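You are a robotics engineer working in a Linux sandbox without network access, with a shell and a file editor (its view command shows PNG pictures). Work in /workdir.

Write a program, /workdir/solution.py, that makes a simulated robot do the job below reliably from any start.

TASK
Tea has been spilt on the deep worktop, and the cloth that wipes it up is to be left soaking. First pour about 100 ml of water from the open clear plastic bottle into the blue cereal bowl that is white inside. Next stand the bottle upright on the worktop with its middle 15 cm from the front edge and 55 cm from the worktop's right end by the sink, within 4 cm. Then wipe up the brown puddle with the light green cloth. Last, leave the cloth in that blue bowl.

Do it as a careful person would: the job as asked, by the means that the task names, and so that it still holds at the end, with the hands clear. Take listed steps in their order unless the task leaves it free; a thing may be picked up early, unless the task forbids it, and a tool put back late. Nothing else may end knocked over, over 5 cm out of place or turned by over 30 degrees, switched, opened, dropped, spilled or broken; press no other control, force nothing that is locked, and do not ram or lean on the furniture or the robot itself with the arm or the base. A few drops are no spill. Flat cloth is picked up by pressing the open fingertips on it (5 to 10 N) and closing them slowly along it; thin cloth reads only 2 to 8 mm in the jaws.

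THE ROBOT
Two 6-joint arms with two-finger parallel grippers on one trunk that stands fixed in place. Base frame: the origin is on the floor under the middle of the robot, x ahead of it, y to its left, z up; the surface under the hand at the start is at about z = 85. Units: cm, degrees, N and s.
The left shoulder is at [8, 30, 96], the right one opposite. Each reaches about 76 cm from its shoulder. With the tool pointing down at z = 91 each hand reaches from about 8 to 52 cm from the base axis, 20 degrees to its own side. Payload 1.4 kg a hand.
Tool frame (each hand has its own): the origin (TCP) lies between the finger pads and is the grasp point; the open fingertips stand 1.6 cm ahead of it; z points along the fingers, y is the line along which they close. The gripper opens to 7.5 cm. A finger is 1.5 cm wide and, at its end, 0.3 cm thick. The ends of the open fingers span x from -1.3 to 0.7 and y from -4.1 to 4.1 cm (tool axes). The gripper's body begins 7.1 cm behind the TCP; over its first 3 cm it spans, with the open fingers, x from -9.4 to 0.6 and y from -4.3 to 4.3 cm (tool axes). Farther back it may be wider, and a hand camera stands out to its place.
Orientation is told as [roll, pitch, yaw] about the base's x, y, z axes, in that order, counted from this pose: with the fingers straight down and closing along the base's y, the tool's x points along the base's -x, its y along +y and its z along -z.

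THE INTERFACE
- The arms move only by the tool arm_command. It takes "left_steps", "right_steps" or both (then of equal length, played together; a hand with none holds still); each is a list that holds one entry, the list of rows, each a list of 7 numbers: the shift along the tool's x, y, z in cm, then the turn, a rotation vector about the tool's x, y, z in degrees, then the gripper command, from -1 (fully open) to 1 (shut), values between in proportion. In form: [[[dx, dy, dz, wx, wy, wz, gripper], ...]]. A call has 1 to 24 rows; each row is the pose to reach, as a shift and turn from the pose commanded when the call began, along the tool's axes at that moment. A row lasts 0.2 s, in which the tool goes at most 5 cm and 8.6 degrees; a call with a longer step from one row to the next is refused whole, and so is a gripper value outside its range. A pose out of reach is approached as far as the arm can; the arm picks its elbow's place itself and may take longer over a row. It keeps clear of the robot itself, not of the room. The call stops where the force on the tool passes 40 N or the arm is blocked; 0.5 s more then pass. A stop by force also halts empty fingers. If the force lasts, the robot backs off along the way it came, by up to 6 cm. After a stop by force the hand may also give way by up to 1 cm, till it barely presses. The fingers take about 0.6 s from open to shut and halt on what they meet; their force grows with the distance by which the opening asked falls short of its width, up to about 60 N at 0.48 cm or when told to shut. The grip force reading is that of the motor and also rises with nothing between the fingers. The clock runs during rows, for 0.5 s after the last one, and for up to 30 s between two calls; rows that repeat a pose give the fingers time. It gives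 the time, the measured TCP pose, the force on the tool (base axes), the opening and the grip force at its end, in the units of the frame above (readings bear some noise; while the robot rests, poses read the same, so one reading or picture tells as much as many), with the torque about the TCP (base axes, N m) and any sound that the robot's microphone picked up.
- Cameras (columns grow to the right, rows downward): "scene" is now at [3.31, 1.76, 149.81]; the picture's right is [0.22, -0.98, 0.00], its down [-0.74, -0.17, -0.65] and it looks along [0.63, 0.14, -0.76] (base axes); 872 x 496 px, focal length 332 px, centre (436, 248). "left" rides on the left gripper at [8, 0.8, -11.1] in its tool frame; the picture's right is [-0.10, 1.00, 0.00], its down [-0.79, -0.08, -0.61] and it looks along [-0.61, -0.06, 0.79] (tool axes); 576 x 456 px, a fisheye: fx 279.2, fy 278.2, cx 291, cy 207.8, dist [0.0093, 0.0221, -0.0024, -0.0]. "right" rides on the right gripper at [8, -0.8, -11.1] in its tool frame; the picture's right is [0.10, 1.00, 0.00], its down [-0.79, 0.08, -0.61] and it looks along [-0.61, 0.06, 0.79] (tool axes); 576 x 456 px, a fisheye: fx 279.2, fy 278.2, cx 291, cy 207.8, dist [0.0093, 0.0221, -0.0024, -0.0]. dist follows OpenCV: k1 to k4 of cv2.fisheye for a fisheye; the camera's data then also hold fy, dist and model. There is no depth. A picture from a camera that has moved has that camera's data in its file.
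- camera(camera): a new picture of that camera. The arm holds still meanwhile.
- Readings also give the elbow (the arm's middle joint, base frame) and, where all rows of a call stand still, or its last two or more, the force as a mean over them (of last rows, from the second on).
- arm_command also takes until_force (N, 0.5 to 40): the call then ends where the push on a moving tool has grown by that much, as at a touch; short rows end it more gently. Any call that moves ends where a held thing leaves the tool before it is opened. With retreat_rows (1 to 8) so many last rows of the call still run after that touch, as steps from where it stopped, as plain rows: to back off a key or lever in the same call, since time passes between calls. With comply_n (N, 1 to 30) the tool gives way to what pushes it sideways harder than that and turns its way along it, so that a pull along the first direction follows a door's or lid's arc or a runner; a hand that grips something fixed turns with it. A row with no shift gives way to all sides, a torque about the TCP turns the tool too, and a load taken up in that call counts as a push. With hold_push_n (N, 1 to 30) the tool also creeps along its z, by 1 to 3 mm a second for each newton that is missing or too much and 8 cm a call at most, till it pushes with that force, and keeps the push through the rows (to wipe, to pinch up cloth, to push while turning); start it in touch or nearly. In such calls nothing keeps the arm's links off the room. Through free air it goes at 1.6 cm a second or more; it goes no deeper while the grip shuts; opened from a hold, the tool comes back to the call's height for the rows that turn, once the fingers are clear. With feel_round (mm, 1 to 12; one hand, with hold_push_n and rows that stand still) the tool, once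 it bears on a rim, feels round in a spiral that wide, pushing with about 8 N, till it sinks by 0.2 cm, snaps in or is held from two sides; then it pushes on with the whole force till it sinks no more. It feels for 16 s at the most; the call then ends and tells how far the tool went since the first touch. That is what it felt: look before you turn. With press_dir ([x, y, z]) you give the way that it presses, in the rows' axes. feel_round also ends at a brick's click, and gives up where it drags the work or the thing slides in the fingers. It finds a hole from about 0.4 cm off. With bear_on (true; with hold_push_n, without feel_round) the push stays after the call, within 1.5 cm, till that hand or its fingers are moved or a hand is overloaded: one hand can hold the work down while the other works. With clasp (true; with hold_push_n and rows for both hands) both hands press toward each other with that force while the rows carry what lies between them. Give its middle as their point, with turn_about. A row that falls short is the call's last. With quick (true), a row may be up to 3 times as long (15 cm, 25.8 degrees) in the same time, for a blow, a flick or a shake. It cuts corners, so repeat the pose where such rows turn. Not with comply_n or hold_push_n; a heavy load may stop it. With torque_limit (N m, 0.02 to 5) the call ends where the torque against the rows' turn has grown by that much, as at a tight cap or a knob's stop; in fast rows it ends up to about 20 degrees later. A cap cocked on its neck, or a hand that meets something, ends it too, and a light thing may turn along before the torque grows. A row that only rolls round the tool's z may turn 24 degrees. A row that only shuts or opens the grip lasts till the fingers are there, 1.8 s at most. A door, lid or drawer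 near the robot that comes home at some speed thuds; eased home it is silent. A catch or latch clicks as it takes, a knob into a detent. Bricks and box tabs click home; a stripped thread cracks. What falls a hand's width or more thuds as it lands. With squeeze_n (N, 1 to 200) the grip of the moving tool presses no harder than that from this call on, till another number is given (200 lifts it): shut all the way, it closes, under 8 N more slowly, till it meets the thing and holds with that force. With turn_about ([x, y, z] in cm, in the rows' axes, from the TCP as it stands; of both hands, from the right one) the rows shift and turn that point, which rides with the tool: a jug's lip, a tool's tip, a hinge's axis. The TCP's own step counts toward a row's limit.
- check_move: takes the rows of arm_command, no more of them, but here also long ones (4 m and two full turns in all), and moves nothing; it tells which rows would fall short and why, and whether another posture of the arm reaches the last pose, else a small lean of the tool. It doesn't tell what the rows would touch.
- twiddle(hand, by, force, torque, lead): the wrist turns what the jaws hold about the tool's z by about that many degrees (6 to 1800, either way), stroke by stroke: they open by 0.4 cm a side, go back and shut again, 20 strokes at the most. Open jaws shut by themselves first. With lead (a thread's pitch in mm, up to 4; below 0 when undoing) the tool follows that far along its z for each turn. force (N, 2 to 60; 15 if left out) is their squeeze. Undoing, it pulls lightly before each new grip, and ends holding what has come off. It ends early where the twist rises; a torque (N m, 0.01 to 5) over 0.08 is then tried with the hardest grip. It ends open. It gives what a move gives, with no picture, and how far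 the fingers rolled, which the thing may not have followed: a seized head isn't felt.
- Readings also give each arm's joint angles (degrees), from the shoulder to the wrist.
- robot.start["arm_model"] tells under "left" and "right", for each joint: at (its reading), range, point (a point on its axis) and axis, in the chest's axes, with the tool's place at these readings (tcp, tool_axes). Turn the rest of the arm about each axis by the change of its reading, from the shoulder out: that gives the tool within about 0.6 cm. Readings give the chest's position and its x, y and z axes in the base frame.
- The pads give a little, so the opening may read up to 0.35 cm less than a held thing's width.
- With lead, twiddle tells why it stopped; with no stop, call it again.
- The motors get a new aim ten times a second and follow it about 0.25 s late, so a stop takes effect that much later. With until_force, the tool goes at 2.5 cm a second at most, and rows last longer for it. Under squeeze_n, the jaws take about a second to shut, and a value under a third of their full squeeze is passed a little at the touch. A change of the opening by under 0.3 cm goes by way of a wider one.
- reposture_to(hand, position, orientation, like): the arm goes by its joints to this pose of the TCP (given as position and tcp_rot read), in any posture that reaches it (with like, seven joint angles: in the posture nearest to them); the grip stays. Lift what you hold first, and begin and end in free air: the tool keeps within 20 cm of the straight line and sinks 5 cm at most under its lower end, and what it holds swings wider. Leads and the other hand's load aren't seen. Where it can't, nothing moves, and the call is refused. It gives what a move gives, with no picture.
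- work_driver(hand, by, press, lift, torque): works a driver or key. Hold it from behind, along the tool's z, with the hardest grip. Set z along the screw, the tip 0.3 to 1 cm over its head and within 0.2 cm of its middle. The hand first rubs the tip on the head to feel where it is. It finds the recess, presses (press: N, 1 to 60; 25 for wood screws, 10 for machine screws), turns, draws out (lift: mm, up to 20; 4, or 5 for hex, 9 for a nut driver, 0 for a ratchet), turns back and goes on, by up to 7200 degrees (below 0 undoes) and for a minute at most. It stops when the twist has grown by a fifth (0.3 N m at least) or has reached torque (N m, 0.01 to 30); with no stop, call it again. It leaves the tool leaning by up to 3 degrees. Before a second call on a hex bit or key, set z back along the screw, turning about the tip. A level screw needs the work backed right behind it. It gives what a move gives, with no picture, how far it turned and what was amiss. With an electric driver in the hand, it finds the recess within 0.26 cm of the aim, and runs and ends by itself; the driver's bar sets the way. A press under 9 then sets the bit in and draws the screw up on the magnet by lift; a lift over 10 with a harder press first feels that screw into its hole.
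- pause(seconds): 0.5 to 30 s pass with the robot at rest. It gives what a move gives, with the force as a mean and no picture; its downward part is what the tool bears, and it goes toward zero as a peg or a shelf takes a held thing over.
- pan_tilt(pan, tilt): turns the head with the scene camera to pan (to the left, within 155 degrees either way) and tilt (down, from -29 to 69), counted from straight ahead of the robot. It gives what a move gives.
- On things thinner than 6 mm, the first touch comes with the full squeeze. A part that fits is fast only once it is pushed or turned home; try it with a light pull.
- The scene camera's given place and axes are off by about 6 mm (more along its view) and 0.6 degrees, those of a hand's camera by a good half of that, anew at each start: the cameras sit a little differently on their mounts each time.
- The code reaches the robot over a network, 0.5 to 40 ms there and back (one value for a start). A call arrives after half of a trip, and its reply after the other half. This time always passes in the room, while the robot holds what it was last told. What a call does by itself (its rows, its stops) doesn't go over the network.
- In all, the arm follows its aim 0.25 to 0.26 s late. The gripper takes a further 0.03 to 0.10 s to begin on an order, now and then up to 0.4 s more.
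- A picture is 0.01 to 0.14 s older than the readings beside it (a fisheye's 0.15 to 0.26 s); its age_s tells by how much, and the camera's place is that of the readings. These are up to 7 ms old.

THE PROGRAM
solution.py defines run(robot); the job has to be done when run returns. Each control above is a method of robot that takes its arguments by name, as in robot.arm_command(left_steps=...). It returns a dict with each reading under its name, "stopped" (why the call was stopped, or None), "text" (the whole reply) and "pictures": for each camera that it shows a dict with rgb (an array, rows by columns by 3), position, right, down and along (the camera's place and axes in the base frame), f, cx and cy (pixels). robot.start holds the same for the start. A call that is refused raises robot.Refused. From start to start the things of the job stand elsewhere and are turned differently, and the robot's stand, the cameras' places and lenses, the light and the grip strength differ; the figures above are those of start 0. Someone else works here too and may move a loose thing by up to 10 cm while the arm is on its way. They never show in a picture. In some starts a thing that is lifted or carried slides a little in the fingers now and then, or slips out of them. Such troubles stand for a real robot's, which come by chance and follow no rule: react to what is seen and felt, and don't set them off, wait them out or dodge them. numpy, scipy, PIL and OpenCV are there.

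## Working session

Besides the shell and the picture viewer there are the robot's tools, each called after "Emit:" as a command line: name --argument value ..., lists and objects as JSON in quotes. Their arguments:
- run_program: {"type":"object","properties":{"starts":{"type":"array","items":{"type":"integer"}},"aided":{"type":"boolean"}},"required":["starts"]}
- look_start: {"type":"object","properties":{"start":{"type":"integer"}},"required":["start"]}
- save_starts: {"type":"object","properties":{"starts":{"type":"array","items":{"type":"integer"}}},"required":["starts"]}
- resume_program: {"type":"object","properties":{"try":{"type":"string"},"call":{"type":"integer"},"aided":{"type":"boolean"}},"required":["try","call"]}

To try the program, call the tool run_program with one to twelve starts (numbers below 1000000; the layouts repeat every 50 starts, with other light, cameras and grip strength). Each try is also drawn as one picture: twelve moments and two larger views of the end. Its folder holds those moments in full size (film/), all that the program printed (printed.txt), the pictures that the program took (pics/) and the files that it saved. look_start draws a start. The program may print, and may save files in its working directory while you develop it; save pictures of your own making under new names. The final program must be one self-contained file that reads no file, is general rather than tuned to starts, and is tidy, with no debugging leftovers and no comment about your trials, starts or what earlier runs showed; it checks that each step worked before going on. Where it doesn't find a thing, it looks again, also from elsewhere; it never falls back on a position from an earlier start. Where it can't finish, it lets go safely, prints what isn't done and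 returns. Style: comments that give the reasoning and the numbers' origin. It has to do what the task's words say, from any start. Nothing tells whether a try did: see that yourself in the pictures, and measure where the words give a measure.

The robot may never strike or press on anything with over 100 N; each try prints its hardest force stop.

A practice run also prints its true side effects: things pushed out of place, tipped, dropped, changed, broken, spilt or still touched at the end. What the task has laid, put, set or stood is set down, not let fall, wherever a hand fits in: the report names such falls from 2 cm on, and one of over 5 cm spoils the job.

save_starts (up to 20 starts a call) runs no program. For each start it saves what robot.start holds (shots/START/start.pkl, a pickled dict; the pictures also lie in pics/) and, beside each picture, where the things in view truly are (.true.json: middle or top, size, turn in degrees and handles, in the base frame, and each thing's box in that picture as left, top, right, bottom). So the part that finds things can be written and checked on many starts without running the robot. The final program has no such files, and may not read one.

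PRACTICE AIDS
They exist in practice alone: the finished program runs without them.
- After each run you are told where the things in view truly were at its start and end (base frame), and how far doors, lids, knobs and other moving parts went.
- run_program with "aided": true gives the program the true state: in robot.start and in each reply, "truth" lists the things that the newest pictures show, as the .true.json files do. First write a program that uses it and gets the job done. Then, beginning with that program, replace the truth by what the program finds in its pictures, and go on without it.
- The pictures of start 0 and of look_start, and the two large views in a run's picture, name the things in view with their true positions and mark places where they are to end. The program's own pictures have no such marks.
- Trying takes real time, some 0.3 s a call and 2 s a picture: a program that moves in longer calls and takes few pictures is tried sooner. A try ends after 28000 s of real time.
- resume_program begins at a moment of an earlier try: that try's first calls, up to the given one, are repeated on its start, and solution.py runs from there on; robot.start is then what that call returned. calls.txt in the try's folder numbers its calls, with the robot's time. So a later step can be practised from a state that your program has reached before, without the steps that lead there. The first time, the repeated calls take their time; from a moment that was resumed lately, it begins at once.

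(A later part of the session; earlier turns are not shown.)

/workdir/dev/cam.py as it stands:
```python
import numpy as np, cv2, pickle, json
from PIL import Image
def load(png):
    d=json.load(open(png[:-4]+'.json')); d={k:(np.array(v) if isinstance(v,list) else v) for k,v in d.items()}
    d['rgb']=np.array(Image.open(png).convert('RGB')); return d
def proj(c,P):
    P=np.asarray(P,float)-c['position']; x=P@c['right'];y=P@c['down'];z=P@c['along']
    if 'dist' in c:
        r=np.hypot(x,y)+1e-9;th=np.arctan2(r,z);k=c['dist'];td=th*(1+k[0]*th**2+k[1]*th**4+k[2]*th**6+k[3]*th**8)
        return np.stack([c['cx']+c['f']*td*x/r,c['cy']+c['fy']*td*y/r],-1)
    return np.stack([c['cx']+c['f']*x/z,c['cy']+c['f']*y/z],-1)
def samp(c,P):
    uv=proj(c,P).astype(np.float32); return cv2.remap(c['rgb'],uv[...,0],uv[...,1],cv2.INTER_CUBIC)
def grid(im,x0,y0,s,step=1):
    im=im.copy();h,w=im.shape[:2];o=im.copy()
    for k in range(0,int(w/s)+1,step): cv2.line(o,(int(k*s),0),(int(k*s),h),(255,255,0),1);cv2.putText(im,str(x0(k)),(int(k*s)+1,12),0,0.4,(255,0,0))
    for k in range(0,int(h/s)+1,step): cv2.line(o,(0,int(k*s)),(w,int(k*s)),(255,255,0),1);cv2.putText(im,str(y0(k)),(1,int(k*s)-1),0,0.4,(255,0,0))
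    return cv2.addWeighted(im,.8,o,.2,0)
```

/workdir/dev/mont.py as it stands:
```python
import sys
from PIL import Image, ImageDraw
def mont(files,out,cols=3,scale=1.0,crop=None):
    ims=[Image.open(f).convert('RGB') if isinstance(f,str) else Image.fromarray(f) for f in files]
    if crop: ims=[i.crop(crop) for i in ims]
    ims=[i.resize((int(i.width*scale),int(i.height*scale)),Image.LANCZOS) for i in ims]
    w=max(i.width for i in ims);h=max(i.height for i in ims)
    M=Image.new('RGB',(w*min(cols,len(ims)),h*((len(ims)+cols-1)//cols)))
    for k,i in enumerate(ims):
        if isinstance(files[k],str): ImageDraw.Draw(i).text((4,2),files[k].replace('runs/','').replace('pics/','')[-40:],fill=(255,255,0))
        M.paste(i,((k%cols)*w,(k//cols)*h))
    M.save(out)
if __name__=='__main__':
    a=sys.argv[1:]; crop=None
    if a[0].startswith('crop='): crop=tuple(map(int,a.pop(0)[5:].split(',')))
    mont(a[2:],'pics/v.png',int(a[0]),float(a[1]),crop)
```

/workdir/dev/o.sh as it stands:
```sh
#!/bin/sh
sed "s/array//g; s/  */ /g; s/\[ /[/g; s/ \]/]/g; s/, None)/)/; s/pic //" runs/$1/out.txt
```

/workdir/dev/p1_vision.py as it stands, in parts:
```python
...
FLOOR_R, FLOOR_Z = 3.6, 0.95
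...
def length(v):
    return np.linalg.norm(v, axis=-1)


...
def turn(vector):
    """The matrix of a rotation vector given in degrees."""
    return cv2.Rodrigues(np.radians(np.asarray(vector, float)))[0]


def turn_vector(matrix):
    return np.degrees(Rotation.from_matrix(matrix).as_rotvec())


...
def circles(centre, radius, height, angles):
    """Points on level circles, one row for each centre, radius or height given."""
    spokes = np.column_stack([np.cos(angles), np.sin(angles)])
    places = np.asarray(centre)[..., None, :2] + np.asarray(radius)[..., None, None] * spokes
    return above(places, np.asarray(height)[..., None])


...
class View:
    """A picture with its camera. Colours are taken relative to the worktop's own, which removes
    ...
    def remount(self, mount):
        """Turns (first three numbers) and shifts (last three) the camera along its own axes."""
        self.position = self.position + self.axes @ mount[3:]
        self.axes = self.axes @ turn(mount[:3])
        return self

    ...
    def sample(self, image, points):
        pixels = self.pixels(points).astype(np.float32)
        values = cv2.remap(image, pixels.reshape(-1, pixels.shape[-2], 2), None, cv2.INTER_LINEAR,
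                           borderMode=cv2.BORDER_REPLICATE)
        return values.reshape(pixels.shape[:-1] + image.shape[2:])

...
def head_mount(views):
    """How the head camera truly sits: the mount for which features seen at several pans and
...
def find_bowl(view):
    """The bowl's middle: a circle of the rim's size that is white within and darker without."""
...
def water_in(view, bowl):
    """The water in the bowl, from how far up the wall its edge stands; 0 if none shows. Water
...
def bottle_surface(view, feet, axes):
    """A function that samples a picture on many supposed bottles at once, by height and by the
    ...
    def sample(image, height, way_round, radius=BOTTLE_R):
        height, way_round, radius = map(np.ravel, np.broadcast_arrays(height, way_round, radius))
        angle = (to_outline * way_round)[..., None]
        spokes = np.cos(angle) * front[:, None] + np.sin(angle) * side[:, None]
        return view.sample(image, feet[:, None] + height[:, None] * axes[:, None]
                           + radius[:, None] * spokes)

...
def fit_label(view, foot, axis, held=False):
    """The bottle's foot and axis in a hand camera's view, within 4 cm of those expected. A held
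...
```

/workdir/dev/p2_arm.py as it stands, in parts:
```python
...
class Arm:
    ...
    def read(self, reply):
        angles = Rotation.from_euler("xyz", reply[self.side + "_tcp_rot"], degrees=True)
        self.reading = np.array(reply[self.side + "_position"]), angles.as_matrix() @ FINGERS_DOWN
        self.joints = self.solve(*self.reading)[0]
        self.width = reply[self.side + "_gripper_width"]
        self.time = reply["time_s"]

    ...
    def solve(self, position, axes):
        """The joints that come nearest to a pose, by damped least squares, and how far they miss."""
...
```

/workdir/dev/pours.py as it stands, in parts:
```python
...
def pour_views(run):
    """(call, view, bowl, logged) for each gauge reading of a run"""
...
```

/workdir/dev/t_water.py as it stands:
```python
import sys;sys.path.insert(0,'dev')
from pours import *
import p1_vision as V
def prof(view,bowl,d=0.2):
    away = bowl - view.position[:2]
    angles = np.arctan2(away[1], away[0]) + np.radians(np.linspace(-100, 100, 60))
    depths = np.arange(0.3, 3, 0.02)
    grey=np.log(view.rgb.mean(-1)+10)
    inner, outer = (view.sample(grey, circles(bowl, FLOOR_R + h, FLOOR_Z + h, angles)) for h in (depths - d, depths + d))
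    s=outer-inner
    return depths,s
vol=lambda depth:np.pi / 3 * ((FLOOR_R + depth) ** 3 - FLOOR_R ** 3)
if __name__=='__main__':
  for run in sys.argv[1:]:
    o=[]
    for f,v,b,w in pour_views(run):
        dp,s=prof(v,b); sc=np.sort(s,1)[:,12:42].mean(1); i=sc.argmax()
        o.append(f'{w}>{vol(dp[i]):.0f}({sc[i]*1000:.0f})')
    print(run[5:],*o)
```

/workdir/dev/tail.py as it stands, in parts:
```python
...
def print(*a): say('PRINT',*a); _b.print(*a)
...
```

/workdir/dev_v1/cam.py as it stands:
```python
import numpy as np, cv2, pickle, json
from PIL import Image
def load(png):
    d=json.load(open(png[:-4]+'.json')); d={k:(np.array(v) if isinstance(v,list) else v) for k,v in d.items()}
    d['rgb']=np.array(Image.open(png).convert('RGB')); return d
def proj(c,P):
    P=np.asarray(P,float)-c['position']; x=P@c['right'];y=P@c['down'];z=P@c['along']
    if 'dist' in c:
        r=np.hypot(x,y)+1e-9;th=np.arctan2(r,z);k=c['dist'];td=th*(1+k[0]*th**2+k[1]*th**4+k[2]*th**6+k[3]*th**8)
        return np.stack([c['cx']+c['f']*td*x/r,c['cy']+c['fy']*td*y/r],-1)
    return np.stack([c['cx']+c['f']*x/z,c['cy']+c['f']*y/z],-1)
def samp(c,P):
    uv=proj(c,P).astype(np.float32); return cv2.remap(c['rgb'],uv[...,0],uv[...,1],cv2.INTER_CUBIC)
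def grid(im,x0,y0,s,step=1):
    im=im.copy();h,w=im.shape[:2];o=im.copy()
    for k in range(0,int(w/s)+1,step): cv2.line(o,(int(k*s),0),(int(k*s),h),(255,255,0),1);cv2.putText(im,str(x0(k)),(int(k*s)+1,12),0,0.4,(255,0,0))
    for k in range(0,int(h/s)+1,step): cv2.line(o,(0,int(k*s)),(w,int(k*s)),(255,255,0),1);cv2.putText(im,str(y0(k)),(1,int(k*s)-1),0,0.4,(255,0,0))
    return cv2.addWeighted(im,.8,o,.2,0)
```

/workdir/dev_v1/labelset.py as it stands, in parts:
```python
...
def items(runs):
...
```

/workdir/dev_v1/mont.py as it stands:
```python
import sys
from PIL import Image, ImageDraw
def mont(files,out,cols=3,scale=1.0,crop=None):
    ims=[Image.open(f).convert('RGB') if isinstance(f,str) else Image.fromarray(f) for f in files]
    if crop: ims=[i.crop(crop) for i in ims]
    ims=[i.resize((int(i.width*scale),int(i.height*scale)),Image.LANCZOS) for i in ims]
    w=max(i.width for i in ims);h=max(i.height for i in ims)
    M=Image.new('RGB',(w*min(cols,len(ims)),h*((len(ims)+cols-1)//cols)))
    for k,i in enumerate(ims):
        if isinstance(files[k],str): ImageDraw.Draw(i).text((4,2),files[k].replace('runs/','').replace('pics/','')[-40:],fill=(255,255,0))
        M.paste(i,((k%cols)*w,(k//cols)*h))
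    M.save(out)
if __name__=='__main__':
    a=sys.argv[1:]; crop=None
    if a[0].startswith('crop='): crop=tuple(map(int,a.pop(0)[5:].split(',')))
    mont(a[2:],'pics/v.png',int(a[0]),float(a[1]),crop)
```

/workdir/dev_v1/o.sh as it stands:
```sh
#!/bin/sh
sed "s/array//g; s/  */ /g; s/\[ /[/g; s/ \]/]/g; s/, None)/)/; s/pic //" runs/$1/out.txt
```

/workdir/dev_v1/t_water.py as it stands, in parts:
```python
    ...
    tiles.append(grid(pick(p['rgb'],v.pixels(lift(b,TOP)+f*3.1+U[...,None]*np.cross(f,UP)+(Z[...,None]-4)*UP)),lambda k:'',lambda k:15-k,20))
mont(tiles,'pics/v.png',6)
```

```bash
cd /workdir && dev/o.sh 010_start37 | sed -n 1,110p | cut -c1-150
```

```text
[1] t=1.1 l p [33.69 29.93 93.74] lean 1 err [0.39 -0.01 -0.16] [-0. -0.5 0.1] F 0.0 w 7.5 2s
[2] t=2.0 r p [34.02 -30.1 93.27] lean 0 err [0.37 0.01 -0.17] [-0. -0.4 -0.] F 0.0 w 7.5 2s
[3] t=4.3 r p [36.07 -29. 99.11] lean 70 err [0.07 -0.05 0.11] [0. 0.1 -0.2] F 0.0 w 7.5 3s
[4] t=5.6 l p [33.85 40.13 97.55] lean 14 err [-0.36 -0.13 -0.45] [-0.2 1.2 0.1] F 0.0 w 7.5 2s
 [6] scene ('water', [76.8, -26.1, 95.6], 0) ('cerea', [60.8, -5.7, 88.4], 0) ('light', [72.8, 14.9, 86.2])
 [8] scene
 [10] scene
 [12] scene
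 head_mount [-0.41 -0.37 -0.31 -0.56 0.28 -0.93]
 [13] scene
 find_bottle_place [54.97 -25.24]
 [15] scene
 find_bottle [77.33 -26.29]
 [16] scene
 find_bowl [61.12 -5.8]
[17] t=16.4 r p [61.1 -27.28 97.82] lean 71 err [-0.25 -0.16 0.32] [0. -0.6 -0.4] F 0.0 w 7.5 4s
 [18] scene
 find_bottle [77.35 -26.21]
 [20] right
 fit_label [77.06 -25.81 84.31 0.01 -0.03 1. 0.9]
 slack right [-0. -0.05 -0.04 -0.92 0.2 -0.92]
[21] t=19.4 r p [69.33 -26.82 95.04] lean 71 err [-0.12 -0.14 0.55] [-0.4 -0.8 0.] F 0.0 w 7.5 3s
[22] t=20.3 r p [69.42 -26.76 94.6] lean 70 err [-0.03 -0.08 0.1] [-0. -0. -0.1] F 0.0 w 7.5 1s
 [24] right
 fit_label [77.33 -26.16 85.12 0. -0.01 1. 0.93]
 slack right [-0. -0. -0.01 -0.84 0.19 -0.81]
[25] t=22.6 r p [72.8 -26.55 94.59] lean 70 err [-0.04 -0.04 0.09] [0.1 0. -0.1] F 0.0 w 7.5 2s
 [27] right
 fit_label [77.16 -26.07 85.04 0.03 -0.01 1. 0.89]
 slack right [-0.01 0.06 0.05 -1.08 0.23 -0.84]
[28] t=25.2 r p [77.47 -26.32 94.75] lean 70 err [0.01 -0.08 0.24] [0. 0. -0.2] F 0.0 w 7.5 3s
[29] t=26.3 r p [77.52 -26.28 94.73] lean 70 err [0.05 -0.04 0.22] [0.1 0.1 -0.1] F 0.0 w 6.05 4s
 [31] right ('water', [76.8, -26.1, 95.7], 0)
 fit_label [77.75 -26.11 85.24 0.02 -0.01 1. 0.84]
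 hold [-0.1 0.01 0.38] [-0.94 -0.01 -0.33]
[32] t=29.0 r p [77.51 -26.26 95.03] lean 70 err [0.04 -0.02 -0.48] [0.2 0.3 -0.2] F 4.3 w 6.05 5s
[33] t=30.3 r p [77.53 -26.26 97.71] lean 69 err [0.06 -0.02 -0.8] [0.2 0.6 -0.1] F 4.3 w 6.05 4s
 [35] right ('water', [76.8, -26.1, 98.3], 1)
 fit_label [77.56 -26.05 88.15 0.04 -0.01 1. 0.84]
 hold [-0.12 0.02 0.4] [-0.95 -0.01 -0.32]
[36] t=33.0 r p [74.5 -26.42 104.06] lean 71 err [0.45 0.01 -0.95] [0.6 0.4 -0.1] F 4.3 w 6.05 4s
 [37] scene ('water', [73.8, -26.3, 104.7], 1)
 find_bowl [61.11 -5.82]
[38] t=34.9 r p [63.04 -20.5 104.11] lean 70 err [0.34 -0.07 -0.9] [0.5 1.5 -0.8] F 4.3 w 6.05 5s
[39] t=38.1 r p [66.48 -18.81 103.33] lean 82 err [0.13 -0. 0.52] [1.4 0.1 0.1] F 4.3 w 6.07 10s
 [41] right ('water', [65.5, -18.1, 103.8], 62)
 fit_label [70.38 -26.18 98.65 -0.36 0.79 0.5 0.9]
 hold [-0.09 -0.16 0.45] [-0.94 -0.02 -0.33]
 [42] scene
 find_bowl [61.12 -5.78]
[43] t=40.4 r p [66.53 -18.65 102.13] lean 84 err [0.25 0.07 0.5] [1.2 -0.2 -0.1] F 4.3 w 6.07 11s
[44] t=41.9 r p [66.55 -18.71 101.55] lean 86 err [0.27 0.02 0.69] [1.1 -0.1 0.1] F 4.3 w 6.07 28s
 [45] scene ('water', [65.6, -18.0, 101.9], 76)
 water_in 0
[46] t=43.0 r p [66.55 -18.69 101.35] lean 86 err [0.27 0.04 0.49] [1.2 -0.1 -0.2] F 4.3 w 6.07 26s
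 [47] scene ('water', [65.6, -17.9, 101.7], 77)
 water_in 0
[48] t=44.2 r p [66.59 -18.66 101.39] lean 87 err [0.31 0.07 0.53] [1.1 -0. -0.] F 4.3 w 6.07 29s
 [49] scene ('water', [65.6, -17.9, 101.8], 78)
 water_in 0
[50] t=45.3 r p [66.57 -18.69 101.43] lean 87 err [0.28 0.05 0.58] [1.4 -0.2 0.1] F 4.3 w 6.07 34s
 [51] scene ('water', [65.6, -17.9, 101.8], 79)
 water_in 0
[52] t=46.5 r p [66.55 -18.69 101.52] lean 87 err [0.26 0.05 0.67] [1.4 0.1 0.1] F 4.3 w 6.07 28s
 [53] scene ('water', [65.6, -17.9, 101.9], 80)
 water_in 0
[54] t=47.6 r p [66.57 -18.73 101.7] lean 88 err [0.29 0.02 0.85] [1.2 -0.8 -0.2] F 4.3 w 6.07 32s
 [55] scene ('water', [65.5, -18.0, 102.1], 82)
 water_in 0
[56] t=48.7 r p [66.58 -18.71 101.72] lean 88 err [0.29 0.04 0.87] [1.2 -0.5 -0.1] F 4.3 w 6.07 26s
 [57] scene ('water', [65.6, -18.0, 102.1], 83)
 water_in 27
 [59] scene
 water_in 44
 [61] scene
 water_in 56
 [63] scene ('water', [65.6, -17.9, 102.1], 83)
 water_in 66
 [65] scene
 water_in 68
[66] t=54.0 r p [66.59 -18.69 101.69] lean 89 err [0.3 0.06 0.84] [1.3 -0.8 -0.] F 3.6 w 6.05 67s
 [67] scene
 water_in 82
 [69] scene
 water_in 85
 [71] scene ('water', [65.6, -17.9, 102.0], 83)
 water_in 87
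[72] t=57.2 r p [66.54 -18.7 101.48] lean 89 err [0.25 0.05 0.63] [1.3 -0.4 0.] F 3.4 w 6.05 99s
 [73] scene ('water', [65.6, -17.9, 101.8], 83)
 water_in 88
 [75] scene
 water_in 92
 [77] scene ('water', [65.5, -17.9, 101.8], 83)
 water_in 95
 [79] scene
 water_in 95
 [81] scene
 water_in 93
[82] t=62.4 r p [66.57 -18.67 101.4] lean 88 err [0.28 0.08 0.55] [1.3 -0.2 0.] F 3.4 w 6.05 78s
 [83] scene
 water_in 92
 [85] scene
 water_in 93
 [87] scene ('water', [65.5, -17.9, 101.7], 83)
 water_in 93
[88] t=65.6 r p [66.59 -18.65 101.39] lean 89 err [0.3 0.1 0.54] [1.2 -0.4 0.1] F 3.4 w 6.05 71s
 [89] scene ('water', [65.6, -17.9, 101.7], 84)
 water_in 93
 [91] scene
 water_in 102
```

```bash
cd /workdir && cat > dev/t_w2.py <<'E'
import sys;sys.path.insert(0,'dev')
from t_water import *
rows=[]
for run in sys.argv[1:]:
    R=pour_views(run); T=[]
    for f,v,b,w in R[-4:]:
        away=b-v.position[:2]; ang=np.arctan2(away[1],away[0])+np.radians(np.linspace(140,-140,420)); h=np.linspace(3.5,-0.5,200)
        im=v.sample(v.rgb,circles(b,FLOOR_R+h,FLOOR_Z+np.maximum(h,0),ang)); im=np.clip((im/np.median(im)-0.6)*380,0,255).astype(np.uint8).copy()
        for ml in (80,100,120):
            d=np.cbrt(ml*3/np.pi+FLOOR_R**3)-FLOOR_R; y=int((3.5-d)/4*199)
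            for x in range(0,420,60): im[y,x:x+8]=(255,0,0)
        cv2.putText(im,f'{run[9:]} {w}',(2,14),0,.45,(200,0,0)); T.append(im)
    rows.append(np.hstack(T))
cv2.imwrite('pics/v.png',np.vstack(rows)[...,::-1])
E
python3 dev/t_w2.py runs/010_start{3,9,32,37}
```

```text
(no output)
```

View /workdir/pics/v.png

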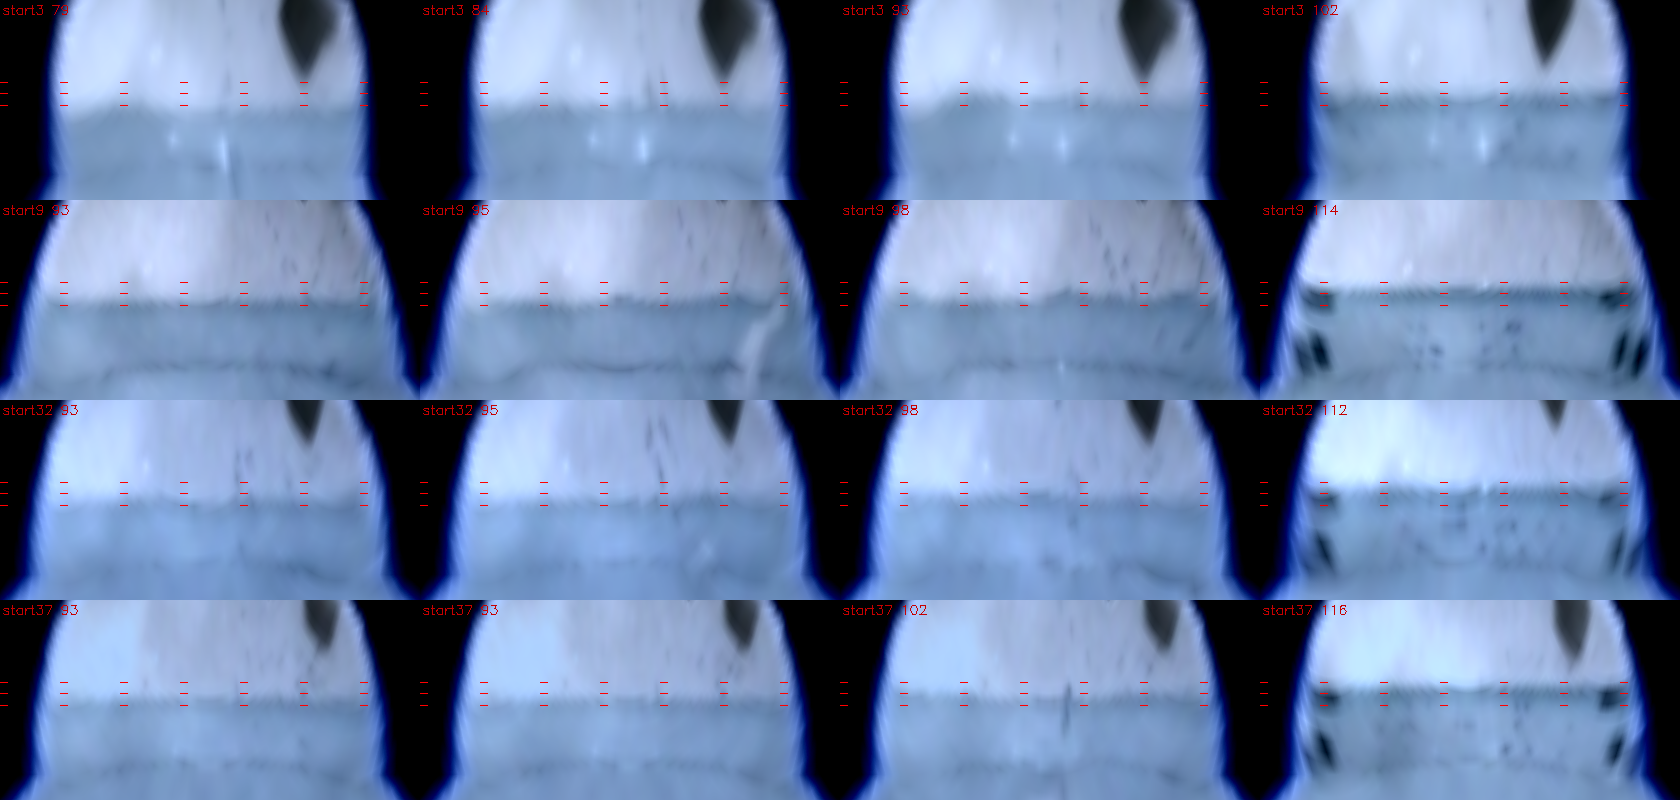

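```bash
cd /workdir && python3 - <<'E'
import pickle
L=pickle.load(open('runs/010_start37/log.pkl','rb'))
T=[e[2]['truth'] for e in L if e[0]=='camera' and e[2].get('truth')]
for t in (T[2],T[-1]):
    for x in t:
        if any(k in x['name'] for k in('bottle','bowl','cloth','pud','tea','water')): print(x)
    print([x['name'] for x in t])
print(L[-1][2].keys())
E
ls dev; cat runs/010_start37/printed.txt
```

```text
{'name': 'water bottle', 'centre': [76.8, -26.1, 95.6], 'size': [6.4, 6.4, 21.3], 'yaw': 4.0, 'tilt': 0, 'foot_top_z': [85.0, 106.3]}
{'name': 'cereal bowl', 'centre': [60.8, -5.7, 88.4], 'size': [15.0, 14.8, 6.8], 'yaw': 163.0, 'tilt': 0, 'foot_top_z': [85.0, 91.8]}
{'name': 'light green cloth', 'centre': [72.8, 14.9, 86.2], 'corners': [[78.8, 21.0, 85.3], [68.6, 22.3, 86.2], [67.3, 10.0, 87.3], [76.8, 8.4, 86.3]], 'top_z': 88.2, 'own_corners': [[76.5, 22.6, 85.4], [80.4, 16.4, 85.3], [76.4, 19.2, 86.7], [78.8, 21.0, 85.3]], 'lies_open': 0.31}
['water bottle', 'cereal bowl', 'deep worktop', 'light green cloth', 'lid', 'mug', 'top left drawer', 'bin handle']
{'name': 'water bottle', 'centre': [54.2, -24.8, 95.6], 'size': [6.4, 6.4, 21.3], 'yaw': 3.0, 'tilt': 0, 'foot_top_z': [85.0, 106.3]}
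{'name': 'cereal bowl', 'centre': [60.8, -5.7, 88.4], 'size': [15.0, 14.8, 6.8], 'yaw': 163.0, 'tilt': 0, 'foot_top_z': [85.0, 91.8]}
{'name': 'light green cloth', 'centre': [62.6, -5.4, 89.3], 'corners': [[68.7, -7.7, 93.4], [66.1, -0.4, 93.2], [57.3, -5.2, 86.5], [62.8, -11.1, 89.9]], 'top_z': 93.4, 'own_corners': [[65.8, -5.2, 87.8], [68.7, -7.7, 93.4], [66.3, -2.7, 92.0], [66.1, -0.4, 93.2]], 'lies_open': 0.19}
['water bottle', 'cereal bowl', 'deep worktop', 'light green cloth', 'lid', 'mug', 'top left drawer']
dict_keys(['stopped', 'taken', 'truth'])
base0.py
base1.py
bowls.py
build.sh
cam.py
kin.py
labelset.py
mock.py
mock_extra.py
mont.py
o.sh
p1_vision.py
p2_arm.py
p3_job.py
pours.py
show.py
summ.py
t2.py
t_all.py
t_avg.py
t_block.py
t_bowl.py
t_cloth.py
t_edge.py
t_fing.py
t_lab.py
t_r2.py
t_reach.py
t_scene.py
t_w2.py
t_water.py
t_water2.py
t_water3.py
tail.py
vis1.py
vol.py
Setback: stopped in row 8 (left hand): the held thing left the tool; the commanded pose is now the measured one.
Done, with 116 ml in the bowl.
```

```bash
cd /workdir && cat dev/vol.py; echo ------; cat dev/t_water2.py | head -40; echo -----; cat dev/t_water3.py | head -40; ls runs/010_start37/pics | grep right
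```

```text
import numpy as np
zs=np.arange(0.05,21.3,0.1)
r=np.interp(zs,[0,0.6,12.6,13.9,16,18.7,21.3],[2.6,3.12,3.12,2.9,2.15,1.1,1.1])
def vol(t):
    t=np.radians(t)
    # x toward the low side; height = z cos t - x sin t <= lip height
    x0=(zs*np.cos(t)-(21.3*np.cos(t)-1.1*np.sin(t)))/np.sin(t)
    u=np.clip(x0/r,-1,1)
    return (r**2*(np.arccos(u)-u*np.sqrt(1-u*u))).sum()*0.1
print('full',(np.pi*r*r).sum()*.1,'13.9',(np.pi*r*r)[zs<13.9].sum()*.1)
print({t:round(vol(t)) for t in range(56,90,2)})
------
import sys,json,glob;sys.path.insert(0,'dev')
exec(open('dev/base1.py').read()+open('dev/vis1.py').read())
from mont import mont
from cam import load,grid
tiles=[]
for st in (0,3,8,12,26,37):
    S=sorted(glob.glob(f'runs/007_start{st}/pics/*scene.png'))
    T,x,n,m=head_turn([View(load(f)) for f in S[1:5]]); v=View(load(S[4]),None,T,x[3:]); cast=v.cast
    bowl=find_bowl(v)[0]
    for f in (S[7],S[-8],S[-4]):
        p=load(f);v=View(p,cast,T,x[3:]); u=v.pixels(lift(bowl,90)).astype(int)
        cr=lambda im:cv2.resize(im[u[1]-32:u[1]+32,u[0]-42:u[0]+42],None,fx=3.3,fy=3.3,interpolation=cv2.INTER_NEAREST)
        tiles.append(cr(p['rgb']))
        c=np.log((v.rgb[...,1]+v.rgb[...,2])/2/v.rgb[...,0])+np.log(1)
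        ref=np.median(v.sample(c,circle(bowl[:2],6.5,90.5,np.linspace(0,6,40))))
        tiles.append(cr(cv2.applyColorMap(np.uint8(np.clip((c-ref+.05)/.25,0,1)*255),cv2.COLORMAP_TURBO)[...,::-1].copy()))
mont(tiles,'pics/v.png',6)
-----
import sys,json,glob;sys.path.insert(0,'dev')
exec(open('dev/base1.py').read()+open('dev/vis1.py').read())
from mont import mont
from cam import load,grid
tiles=[]
for st,ml in ((8,55),(0,60),(12,75),(26,88),(3,0),(37,146)):
    t={x['name']:x for x in json.load(open(f'shots/{st}/pics/000_scene.true.json'))['things']}
    S=sorted(glob.glob(f'runs/007_start{st}/pics/*scene.png'))
    T,x,n,m=head_turn([View(load(f)) for f in S[1:5]]); v=View(load(S[4]),None,T,x[3:]); cast=v.cast
    print(st,ml)
    for f in (S[2],S[4],S[5],S[7],S[-3],S[-1]):
        p=load(f);v=View(p,cast,T,x[3:]); bowl=find_bowl(v)[0]
        a0=np.arctan2(*(bowl[:2]-v.pos[:2])[::-1]); ang=a0+np.radians(np.linspace(-105,105,60)); e=v.cm_per_px(lift(bowl,TOP))*1.2
        red=np.log(v.rgb[...,0]+10)
        def ring(X,d):
            return v.sample(red,circle(bowl[:2]+X[:,:2],X[:,2]+d,TOP+2.3+d*.5,ang))
        y,top=search(lambda X:np.tanh((ring(X,e)-ring(X,-e))/.3).mean(1),[0,0,5],[.3,.1,.3],400,10)
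        print('   ',f[-13:],p.get('age_s'),bowl-[*t['cereal bowl']['centre'][:2],0],y,round(top,2))
    lg=pickle.load(open(f'runs/007_start{st}/log.pkl','rb')); end=[y for y in lg[-1][3] if y['name']=='water bottle'][0]['centre']
    b=search(lambda X:scene_bottle_score(v,X),end[:2],[.5,.5],100,4)[0]; f=unit(lift(b-v.pos[:2],0)); U,Z=np.meshgrid(np.arange(-3.5,3.5,1/70),np.arange(14,6,-1/70))
    tiles.append(grid(np.uint8(np.clip(1.6*pick(p['rgb'],v.pixels(lift(b,TOP)+f*np.sqrt(np.maximum(3.15**2-U**2,0))[...,None]+U[...,None]*np.cross(f,UP)+Z[...,None]*UP)),0,255)),lambda k:'',lambda k:14-k,70))
mont(tiles,'pics/v.png',3)
000_right.json
000_right.png
021_right.json
021_right.png
025_right.json
025_right.png
029_right.json
029_right.png
033_right.json
033_right.png
038_right.json
038_right.png
045_right.json
045_right.png
099_right.json
099_right.png
105_right.json
105_right.png
108_right.json
108_right.png
```

```bash
cd /workdir && cat > dev/t_w3.py <<'E'
import sys;sys.path.insert(0,'dev')
from pours import *
from mont import mont
from cam import grid
T=[]
for st in (3,37,9):
    F=sorted(glob.glob(f'runs/010_start{st}/pics/*right.png'))
    for f in (F[1],F[4],F[6],F[7],F[-1]):
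        T.append(cv2.resize(load(f)['rgb'][::-1,::-1],None,fx=.6,fy=.6,interpolation=cv2.INTER_AREA))
mont(T,'pics/v.png',5)
E
python3 dev/t_w3.py
```

```text
(no output)
```

View /workdir/pics/v.png

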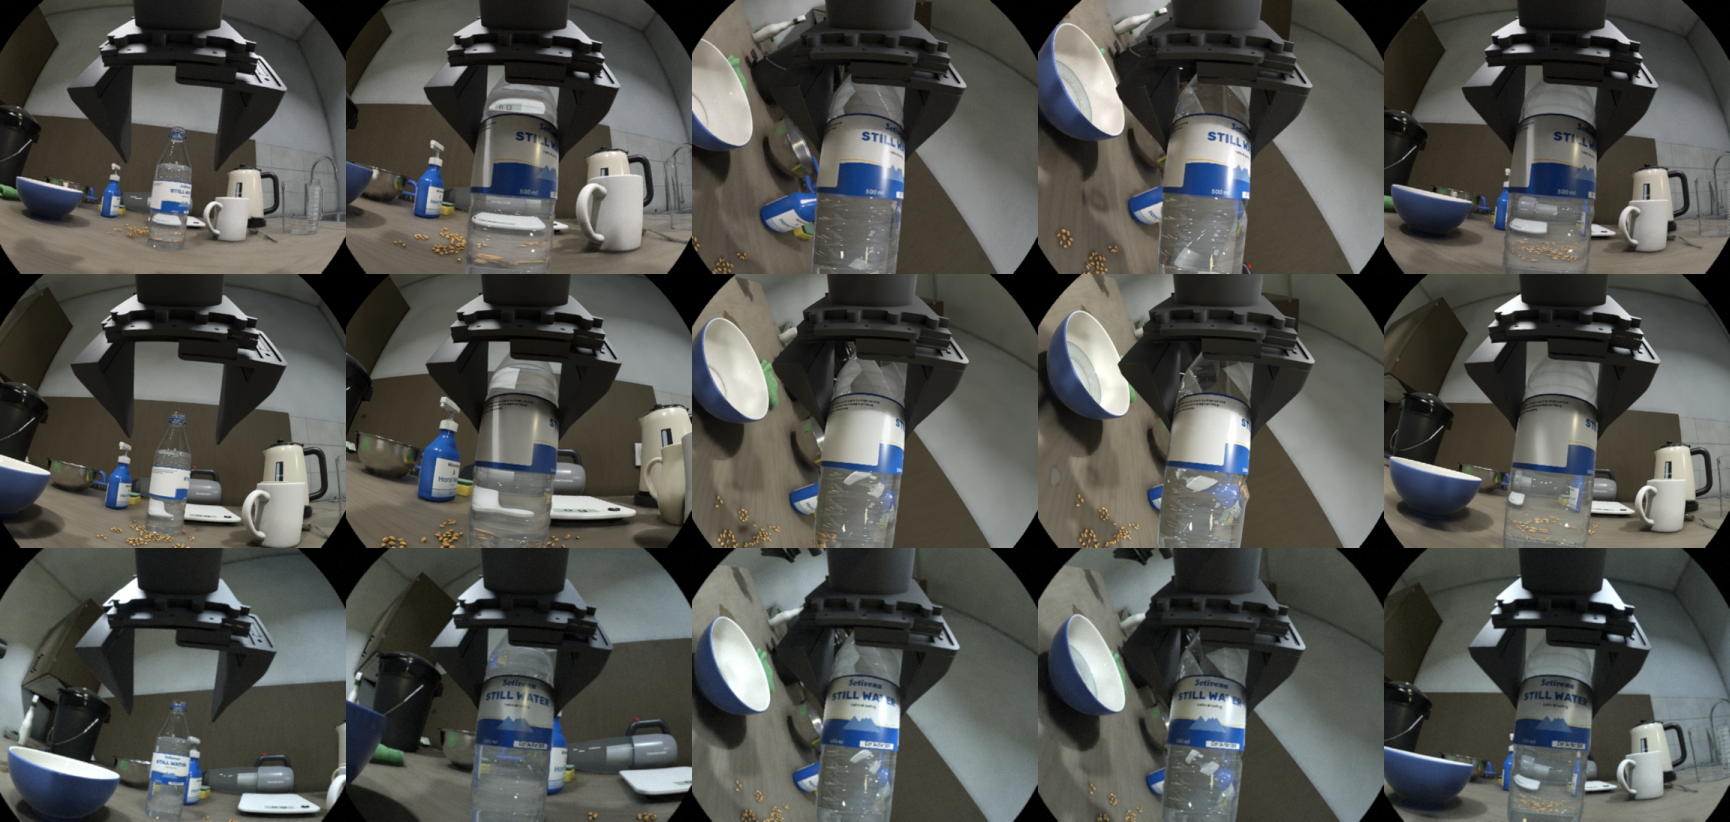

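```bash
cd /workdir && sed -i '/^SC=V.V_SC/d' dev/labelset.py && cat > dev/t_w3.py <<'E'
import sys;sys.path.insert(0,'dev')
from labelset import *
from mont import mont
from cam import grid
T=[[],[]]
for st in (8,0,12,26):
    run=f'runs/007_start{st}'
    I=[x for x in items([run]) if x[1]=='held']
    print([x[0][-13:] for x in I])
    for k,(f,kind,v,foot,a) in enumerate((I[0],I[-1])):
        r=fit_label(v,foot,a,True)
        if r is None: print('none',f); r=foot,a
        on=bottle_surface(v,r[0][None],r[1][None]); Z,U=np.meshgrid(np.arange(16,10,-1/70),np.linspace(-1,1,400),indexing='ij')
        im=np.vstack([on(v.rgb,Z[i],U[i]) for i in range(len(Z))])
        T[k].append(grid(np.uint8(np.clip(im*120/np.median(im),0,255)),lambda k:'',lambda k:16-k,70))
    S=sorted(glob.glob(f'{run}/pics/*scene.png')); cast=View(load(S[0])).cast; m=head_mount([View(load(f),cast) for f in S[1:5]])
    for f in S[-4:]:
        v=View(load(f),cast).remount(m); b=find_bowl(v); print(st,f[-13:],None if b is None else round(water_in(v,b)))
mont(T[0]+T[1],'pics/v.png',4)
E
python3 dev/t_w3.py
```

```text
['023_right.png', '027_right.png', '036_right.png', '085_right.png', '093_right.png', '097_right.png']
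8 083_scene.png 56
8 087_scene.png 56
8 094_scene.png 56
8 104_scene.png 56
['024_right.png', '028_right.png', '036_right.png', '085_right.png', '090_right.png', '094_right.png']
0 083_scene.png 67
0 087_scene.png 70
0 091_scene.png 70
0 101_scene.png 70
['024_right.png', '028_right.png', '037_right.png', '086_right.png', '091_right.png', '095_right.png']
12 084_scene.png 77
12 088_scene.png 79
12 092_scene.png 77
12 102_scene.png 79
['024_right.png', '028_right.png', '037_right.png', '086_right.png', '092_right.png', '096_right.png']
26 084_scene.png 79
26 088_scene.png 80
26 093_scene.png 80
26 103_scene.png 80
```

View /workdir/pics/v.png

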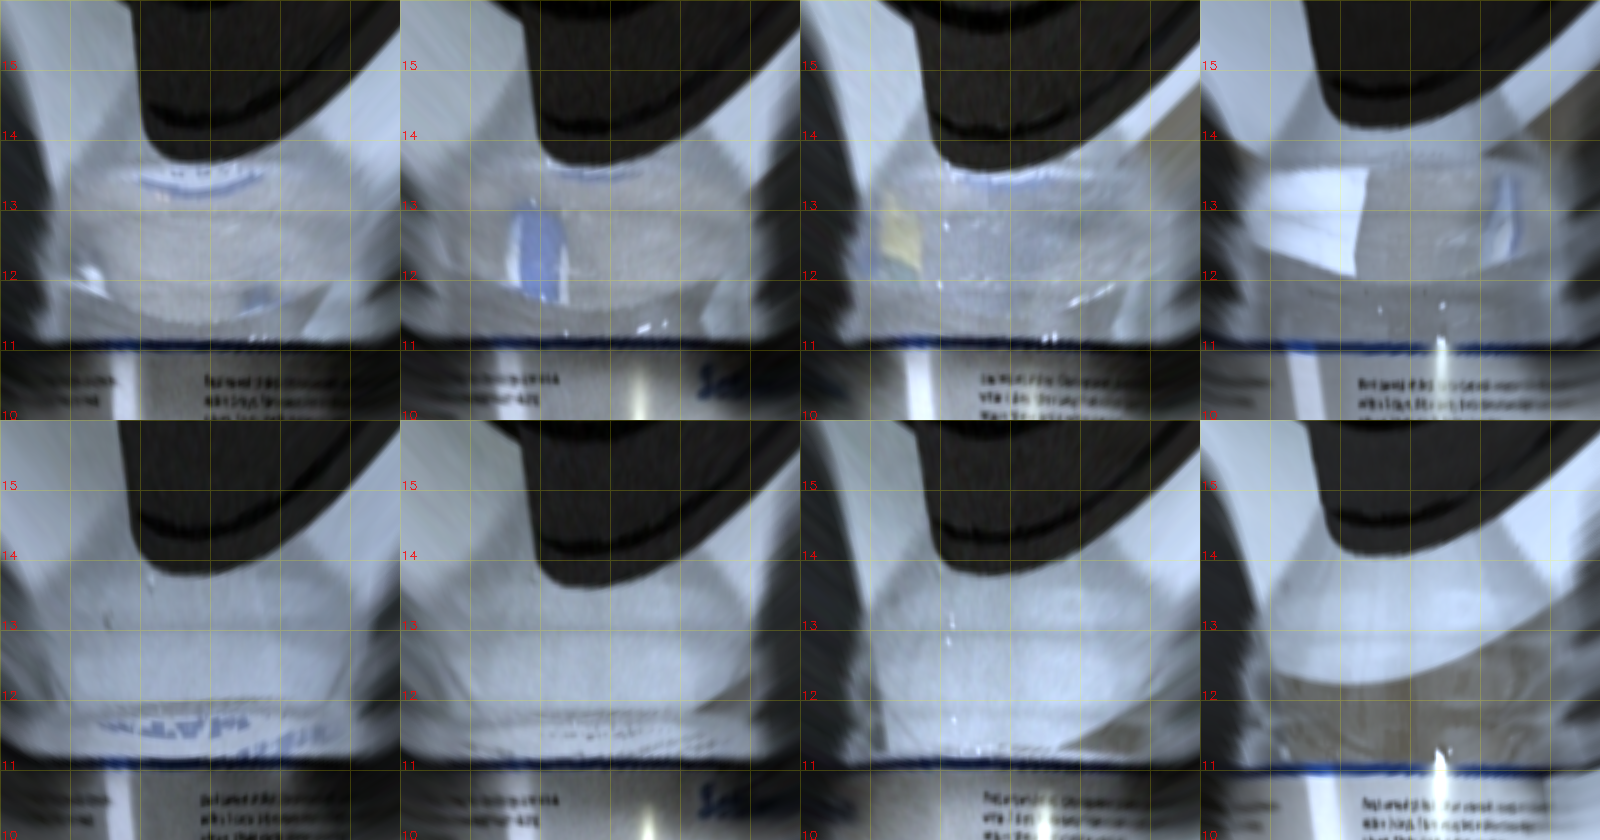

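```bash
cd /workdir && cat > dev/t_block2.py <<'E'
import pickle,sys,numpy as np
np.set_printoptions(precision=1,suppress=True,linewidth=200)
exec(''.join(open(f'dev/{n}.py').read() for n in ('p1_vision','p2_arm')))
run=sys.argv[1]; st=int(run.split('start')[1]); s=pickle.load(open(f'shots/{st%50}/start.pkl','rb')); L=pickle.load(open(f'runs/{run}/log.pkl','rb'))
class Rb: start=s
arm=Arm(Rb,'right'); p,A=arm.reading
for i,(n,kw,r) in enumerate(L):
    if n!='arm_command' or 'right_steps' not in kw: continue
    rows=np.array(kw['right_steps'][0]); p,A=p+A@rows[-1,:3],A@turn(rows[-1,3:6])
    j0=arm.joints
    if not r['stopped']: arm.read(r)
    jc=arm.solve(p,A)[0]
    if int(sys.argv[2])<=i+1<=int(sys.argv[3]): print(i+1,len(rows),'off %.1f/%.1f'%(length(p-arm.reading[0]),length(turn_vector(A@arm.reading[1].T))),'dj',jc-arm.joints,'moved',arm.joints-j0,'F',r['right_contact_force'],r['right_ft_torque'],r['stopped'] or '')
    if r['stopped']: print(arm.joints, arm.limits.T);break
E
python3 dev/t_block2.py 010_start22 36 200; python3 dev/t_block2.py 010_start37 33 60; cat runs/011_start22/printed.txt | cut -c1-150 | tail -45
```

```text
38 5 off 5.9/9.5 dj [-0.3 -2.6 -0.7 -6.1 -0.3  0.4] moved [ -0.7 -13.3  10.9  -5.2  -2.2   4. ] F [3.2, 1.3, -4.2] [-0.08, -0.01, -0.02] 
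40 5 off 4.9/8.8 dj [-0.3 -2.7 -0.3 -5.8 -0.6  0. ] moved [ -3.1 -16.3  21.7  -4.  -22.1  -5. ] F [5.5, 1.2, -5.1] [0.01, 0.0, -0.09] 
41 14 off 4.4/8.6 dj [ 0.  -0.8 -0.8 -6.8  0.1 -1.6] moved [ 11.8   6.9   5.2 -20.1  23.3 -56.5] F [-2.0, -2.0, -2.4] [0.07, 0.16, 0.09] 
45 3 off 4.4/8.4 dj [ 0.2 -0.8 -1.  -6.4  0.3 -1.9] moved [ 0.6  2.6  2.6 -7.   1.2 -7.3] F [3.6, 0.5, -1.4] [0.01, 0.19, 0.01] 
46 4 off 4.4/8.4 dj [ 0.2 -0.9 -0.9 -6.5  0.3 -1.9] moved [ 0.5  2.2  1.4 -4.8  0.9 -5.8] F [-0.5, -1.4, -3.1] [0.05, 0.07, 0.05] 
48 3 off 4.3/8.4 dj [-0.  -0.9 -0.7 -6.7  0.1 -1.7] moved [ 0.3  0.2 -0.  -0.4  0.3 -1.2] F [-0.4, -1.1, -2.3] [0.08, 0.09, 0.06] 
50 3 off 4.2/8.2 dj [ 0.  -0.8 -0.8 -6.5  0.1 -2. ] moved [ 0.   0.1  0.2 -0.7  0.1 -0.7] F [0.5, 0.1, -2.7] [0.06, 0.12, 0.02] 
52 3 off 4.4/8.2 dj [ 0.1 -1.  -1.  -6.1  0.1 -1.8] moved [-0.   0.4  0.4 -1.   0.1 -1.2] F [1.0, 0.2, -1.0] [0.06, 0.14, 0.02] 
54 3 off 4.4/8.4 dj [ 0.1 -0.8 -1.  -6.5 -0.  -1.9] moved [ 0.   0.   0.1 -0.1  0.2 -0.9] F [1.1, 1.3, 0.2] [0.05, 0.22, -0.04] 
56 3 off 4.4/8.3 dj [ 0.  -0.9 -1.  -6.3 -0.  -1.7] moved [ 0.1  0.3  0.1 -0.7  0.1 -1.1] F [-0.7, -0.4, -0.8] [0.09, 0.11, 0.02] 
58 3 off 4.4/8.3 dj [ 0.1 -1.  -0.9 -6.3  0.  -2.1] moved [-0.   0.3 -0.  -0.6  0.  -0.6] F [-0.3, -0.6, -1.8] [0.06, 0.16, 0.02] 
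60 3 off 4.4/8.2 dj [ 0.  -1.  -0.9 -6.2  0.  -1.8] moved [ 0.1  0.3  0.2 -0.6  0.1 -1.3] F [0.7, -0.4, -1.8] [0.02, 0.16, 0.04] 
62 3 off 4.4/8.7 dj [ 0.1 -0.8 -0.8 -6.8  0.1 -2.8] moved [0. 0. 0. 0. 0. 0.] F [0.0, -0.4, -1.6] [0.07, -0.05, -0.01] stopped in row 3 (right hand): the arm was blocked; the commanded pose is now the measured one
[ 25.   25.1 119.5 -56.2  93.1 -77.2] [[-147.  -87.   10.  -87.    3. -117.]
 [ 172.  117.  174.   87.  177.  117.]]
33 4 off 6.1/8.7 dj [ 0.1 -2.3 -1.9 -4.6  0.   0.1] moved [-0.   0.9 -8.   7.5 -0.1 -0. ] F [9.0, 0.8, -4.0] [-0.05, 0.12, 0.02] 
36 5 off 6.0/8.4 dj [ 0.2 -3.  -1.  -4.4  0.2 -0.2] moved [  0.  -13.2  11.7  -0.3   0.1  -0.3] F [17.3, 0.1, -0.7] [0.06, 0.02, 0.03] 
38 7 off 5.3/9.0 dj [ 0.1 -2.4 -1.2 -5.1 -0.9 -0.6] moved [  2.1 -26.9  42.5 -13.8 -17.   -5.8] F [9.0, -0.6, -2.3] [0.01, 0.17, 0.01] 
39 13 off 4.4/8.0 dj [ 0.3 -0.8 -1.1 -6.1  0.8 -2. ] moved [ 11.3   7.3   7.2 -26.6  25.7 -55.4] F [-4.0, -2.0, -2.4] [0.14, 0.15, 0.09] 
43 3 off 4.3/7.6 dj [ 0.1 -1.1 -0.9 -5.8  0.3 -1.7] moved [ 1.2  2.9  2.5 -8.   3.2 -8.8] F [-2.9, -2.0, -0.4] [0.11, 0.18, 0.02] 
44 5 off 4.0/7.6 dj [ 0.2 -0.8 -0.8 -6.2  0.5 -1.7] moved [ 0.2  1.8  1.6 -5.3  0.6 -6.1] F [0.3, -0.5, -0.9] [0.14, 0.16, 0.0] 
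46 3 off 4.2/7.7 dj [ 0.1 -1.  -0.8 -6.   0.1 -1.9] moved [ 0.2  0.5  0.1 -0.9  0.5 -0.8] F [-4.9, -1.5, -1.2] [0.06, 0.15, 0.01] 
48 3 off 4.2/7.7 dj [ 0.1 -1.  -0.7 -6.2  0.2 -1.8] moved [ 0.   0.2  0.  -0.5 -0.  -1.2] F [-1.8, -1.7, -0.6] [0.0, 0.17, 0.06] 
50 3 off 4.1/7.5 dj [ 0.2 -0.9 -0.8 -6.   0.3 -2.1] moved [-0.   0.1  0.3 -0.9 -0.1 -0.7] F [-0.5, -1.3, -1.9] [0.09, 0.06, -0.01] 
52 3 off 4.0/7.8 dj [ 0.2 -0.6 -0.8 -6.5  0.4 -2.1] moved [ 0.  -0.   0.1 -0.2 -0.  -1. ] F [1.7, -0.5, -1.3] [0.1, 0.1, -0.01] 
54 3 off 3.8/6.9 dj [ 0.1 -0.9 -0.8 -5.4  0.  -1.6] moved [ 0.1  0.6  0.1 -1.9  0.5 -1.5] F [-3.7, -1.3, -2.7] [0.06, -0.02, 0.06] 
56 3 off 3.8/7.3 dj [ 0.1 -0.7 -0.7 -6.   0.1 -1.7] moved [ 0.   0.1  0.  -0.1 -0.  -0.9] F [-0.8, -0.9, -1.1] [0.11, 0.09, -0.01] 
1row .3 ['0.00/0.0', '0.01/0.0', '0.08/0.2', '0.08/0.2'] 105.69 39.1
2row .3 ['0.01/0.1', '0.02/0.1', '0.02/0.0', '0.05/0.1'] 105.69 42.9
3row .3 ['0.00/0.1', '0.13/0.1', '0.01/0.1', '0.01/0.1'] 105.58 47.5
10row .3 ['0.02/0.0', '0.02/0.1', '0.02/0.1', '0.03/0.0'] 105.61 57.7
1row 1 ['0.04/0.2', '0.06/0.2', '0.07/0.6', '0.04/0.6'] 105.64 60.7
2row 1 ['0.02/0.7', '0.01/0.7', '0.03/0.3', '0.03/0.4'] 105.7 64.4
3row 1 ['0.03/0.7', '0.00/0.8', '0.05/0.7', '0.01/0.3'] 105.76 69.1
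6row 1 ['0.06/0.1', '0.01/0.2', '0.06/0.4', '0.07/0.2'] 105.76 76.3
1+2 1 ['0.02/0.1', 'stopped in row 3 ', '0.32/1.1', '0.14/0.5'] 104.76 82.2
sh1 .3 ['0.19/0.2', '0.20/0.1', 'stopped in row 1 ', 'stopped in row 1 '] 103.66 87.7
sh2 .3 ['stopped in row 2 ', 'stopped in row 2 ', 'stopped in row 2 ', 'stopped in row 2 '] 103.46 96.6
sh6 .3 ['stopped in row 6 ', 'stopped in row 6 ', 'stopped in row 6 ', 'stopped in row 6 '] 103.58 108.8
```

```bash
cd /workdir && tail -32 runs/011_start22/solution.py; ls runs/011_start22; sed -n '36,46p;70,80p' runs/011_start22/calls.txt | cut -c1-260
```

```text
import numpy as np
from scipy.spatial.transform import Rotation as R
def run(robot):
    r=robot.start
    A=R.from_euler('xyz',r['right_tcp_rot'],degrees=True); p=np.array(r['right_position'])+[0.5,0,5.5]
    o=(R.from_rotvec([2,-8,0],degrees=True)*A).as_euler('xyz',degrees=True); like=r['right_joint angles']
    def roll(n,a,hold=0): return [[0,0,0,0.22*a*min(k/n,1),0,-.97*a*min(k/n,1),1] for k in range(1,n+1+hold)]
    def shift(n,a): return [[0,a*k/n,0,0,0,0,1] for k in range(1,n+1)]
    for name,mk in [('1row .3',lambda s:roll(1,.3*s)),('2row .3',lambda s:roll(2,.3*s)),('3row .3',lambda s:roll(3,.3*s)),('10row .3',lambda s:roll(10,.3*s)),('1row 1',lambda s:roll(1,s)),('2row 1',lambda s:roll(2,s)),('3row 1',lambda s:roll(3,s)),('6row 1',lambda s:roll(6,s)),('1+2 1',lambda s:roll(1,s,2)),('sh1 .3',lambda s:shift(1,.3*s)),('sh2 .3',lambda s:shift(2,.3*s)),('sh6 .3',lambda s:shift(6,.3*s))]:
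        out=[]
        for k in range(4):
            q=robot.arm_command(right_steps=[mk((-1)**k)])
            d=np.linalg.norm(np.subtract(q['right_position'],r['right_position'])); a=np.degrees((R.from_euler('xyz',q['right_tcp_rot'],degrees=True)*R.from_euler('xyz',r['right_tcp_rot'],degrees=True).inv()).magnitude())
            out.append(q['stopped'][:17] if q['stopped'] else f'{d:.2f}/{a:.1f}'); r=q
            if q['stopped']: r=robot.reposture_to(hand='right',position=p.tolist(),orientation=o.tolist(),like=like)
        print(name,out,r['right_position'][2],r['time_s'])
calls.txt
film
film.png
printed.txt
solution.py
36 34.4 s pause
37 34.4 s camera
38 36.1 s arm_command
39 36.9 s arm_command
40 37.6 s arm_command
41 38.4 s arm_command
42 39.1 s arm_command
43 40.1 s arm_command
44 41.0 s arm_command
45 42.0 s arm_command
46 42.9 s arm_command
70 76.3 s arm_command
71 77.5 s arm_command
72 79.1 s arm_command
73 79.9 s reposture_to
74 81.0 s arm_command
75 82.2 s arm_command
76 82.9 s arm_command
77 83.7 s arm_command
78 84.9 s arm_command
79 85.7 s reposture_to
80 86.9 s arm_command
```

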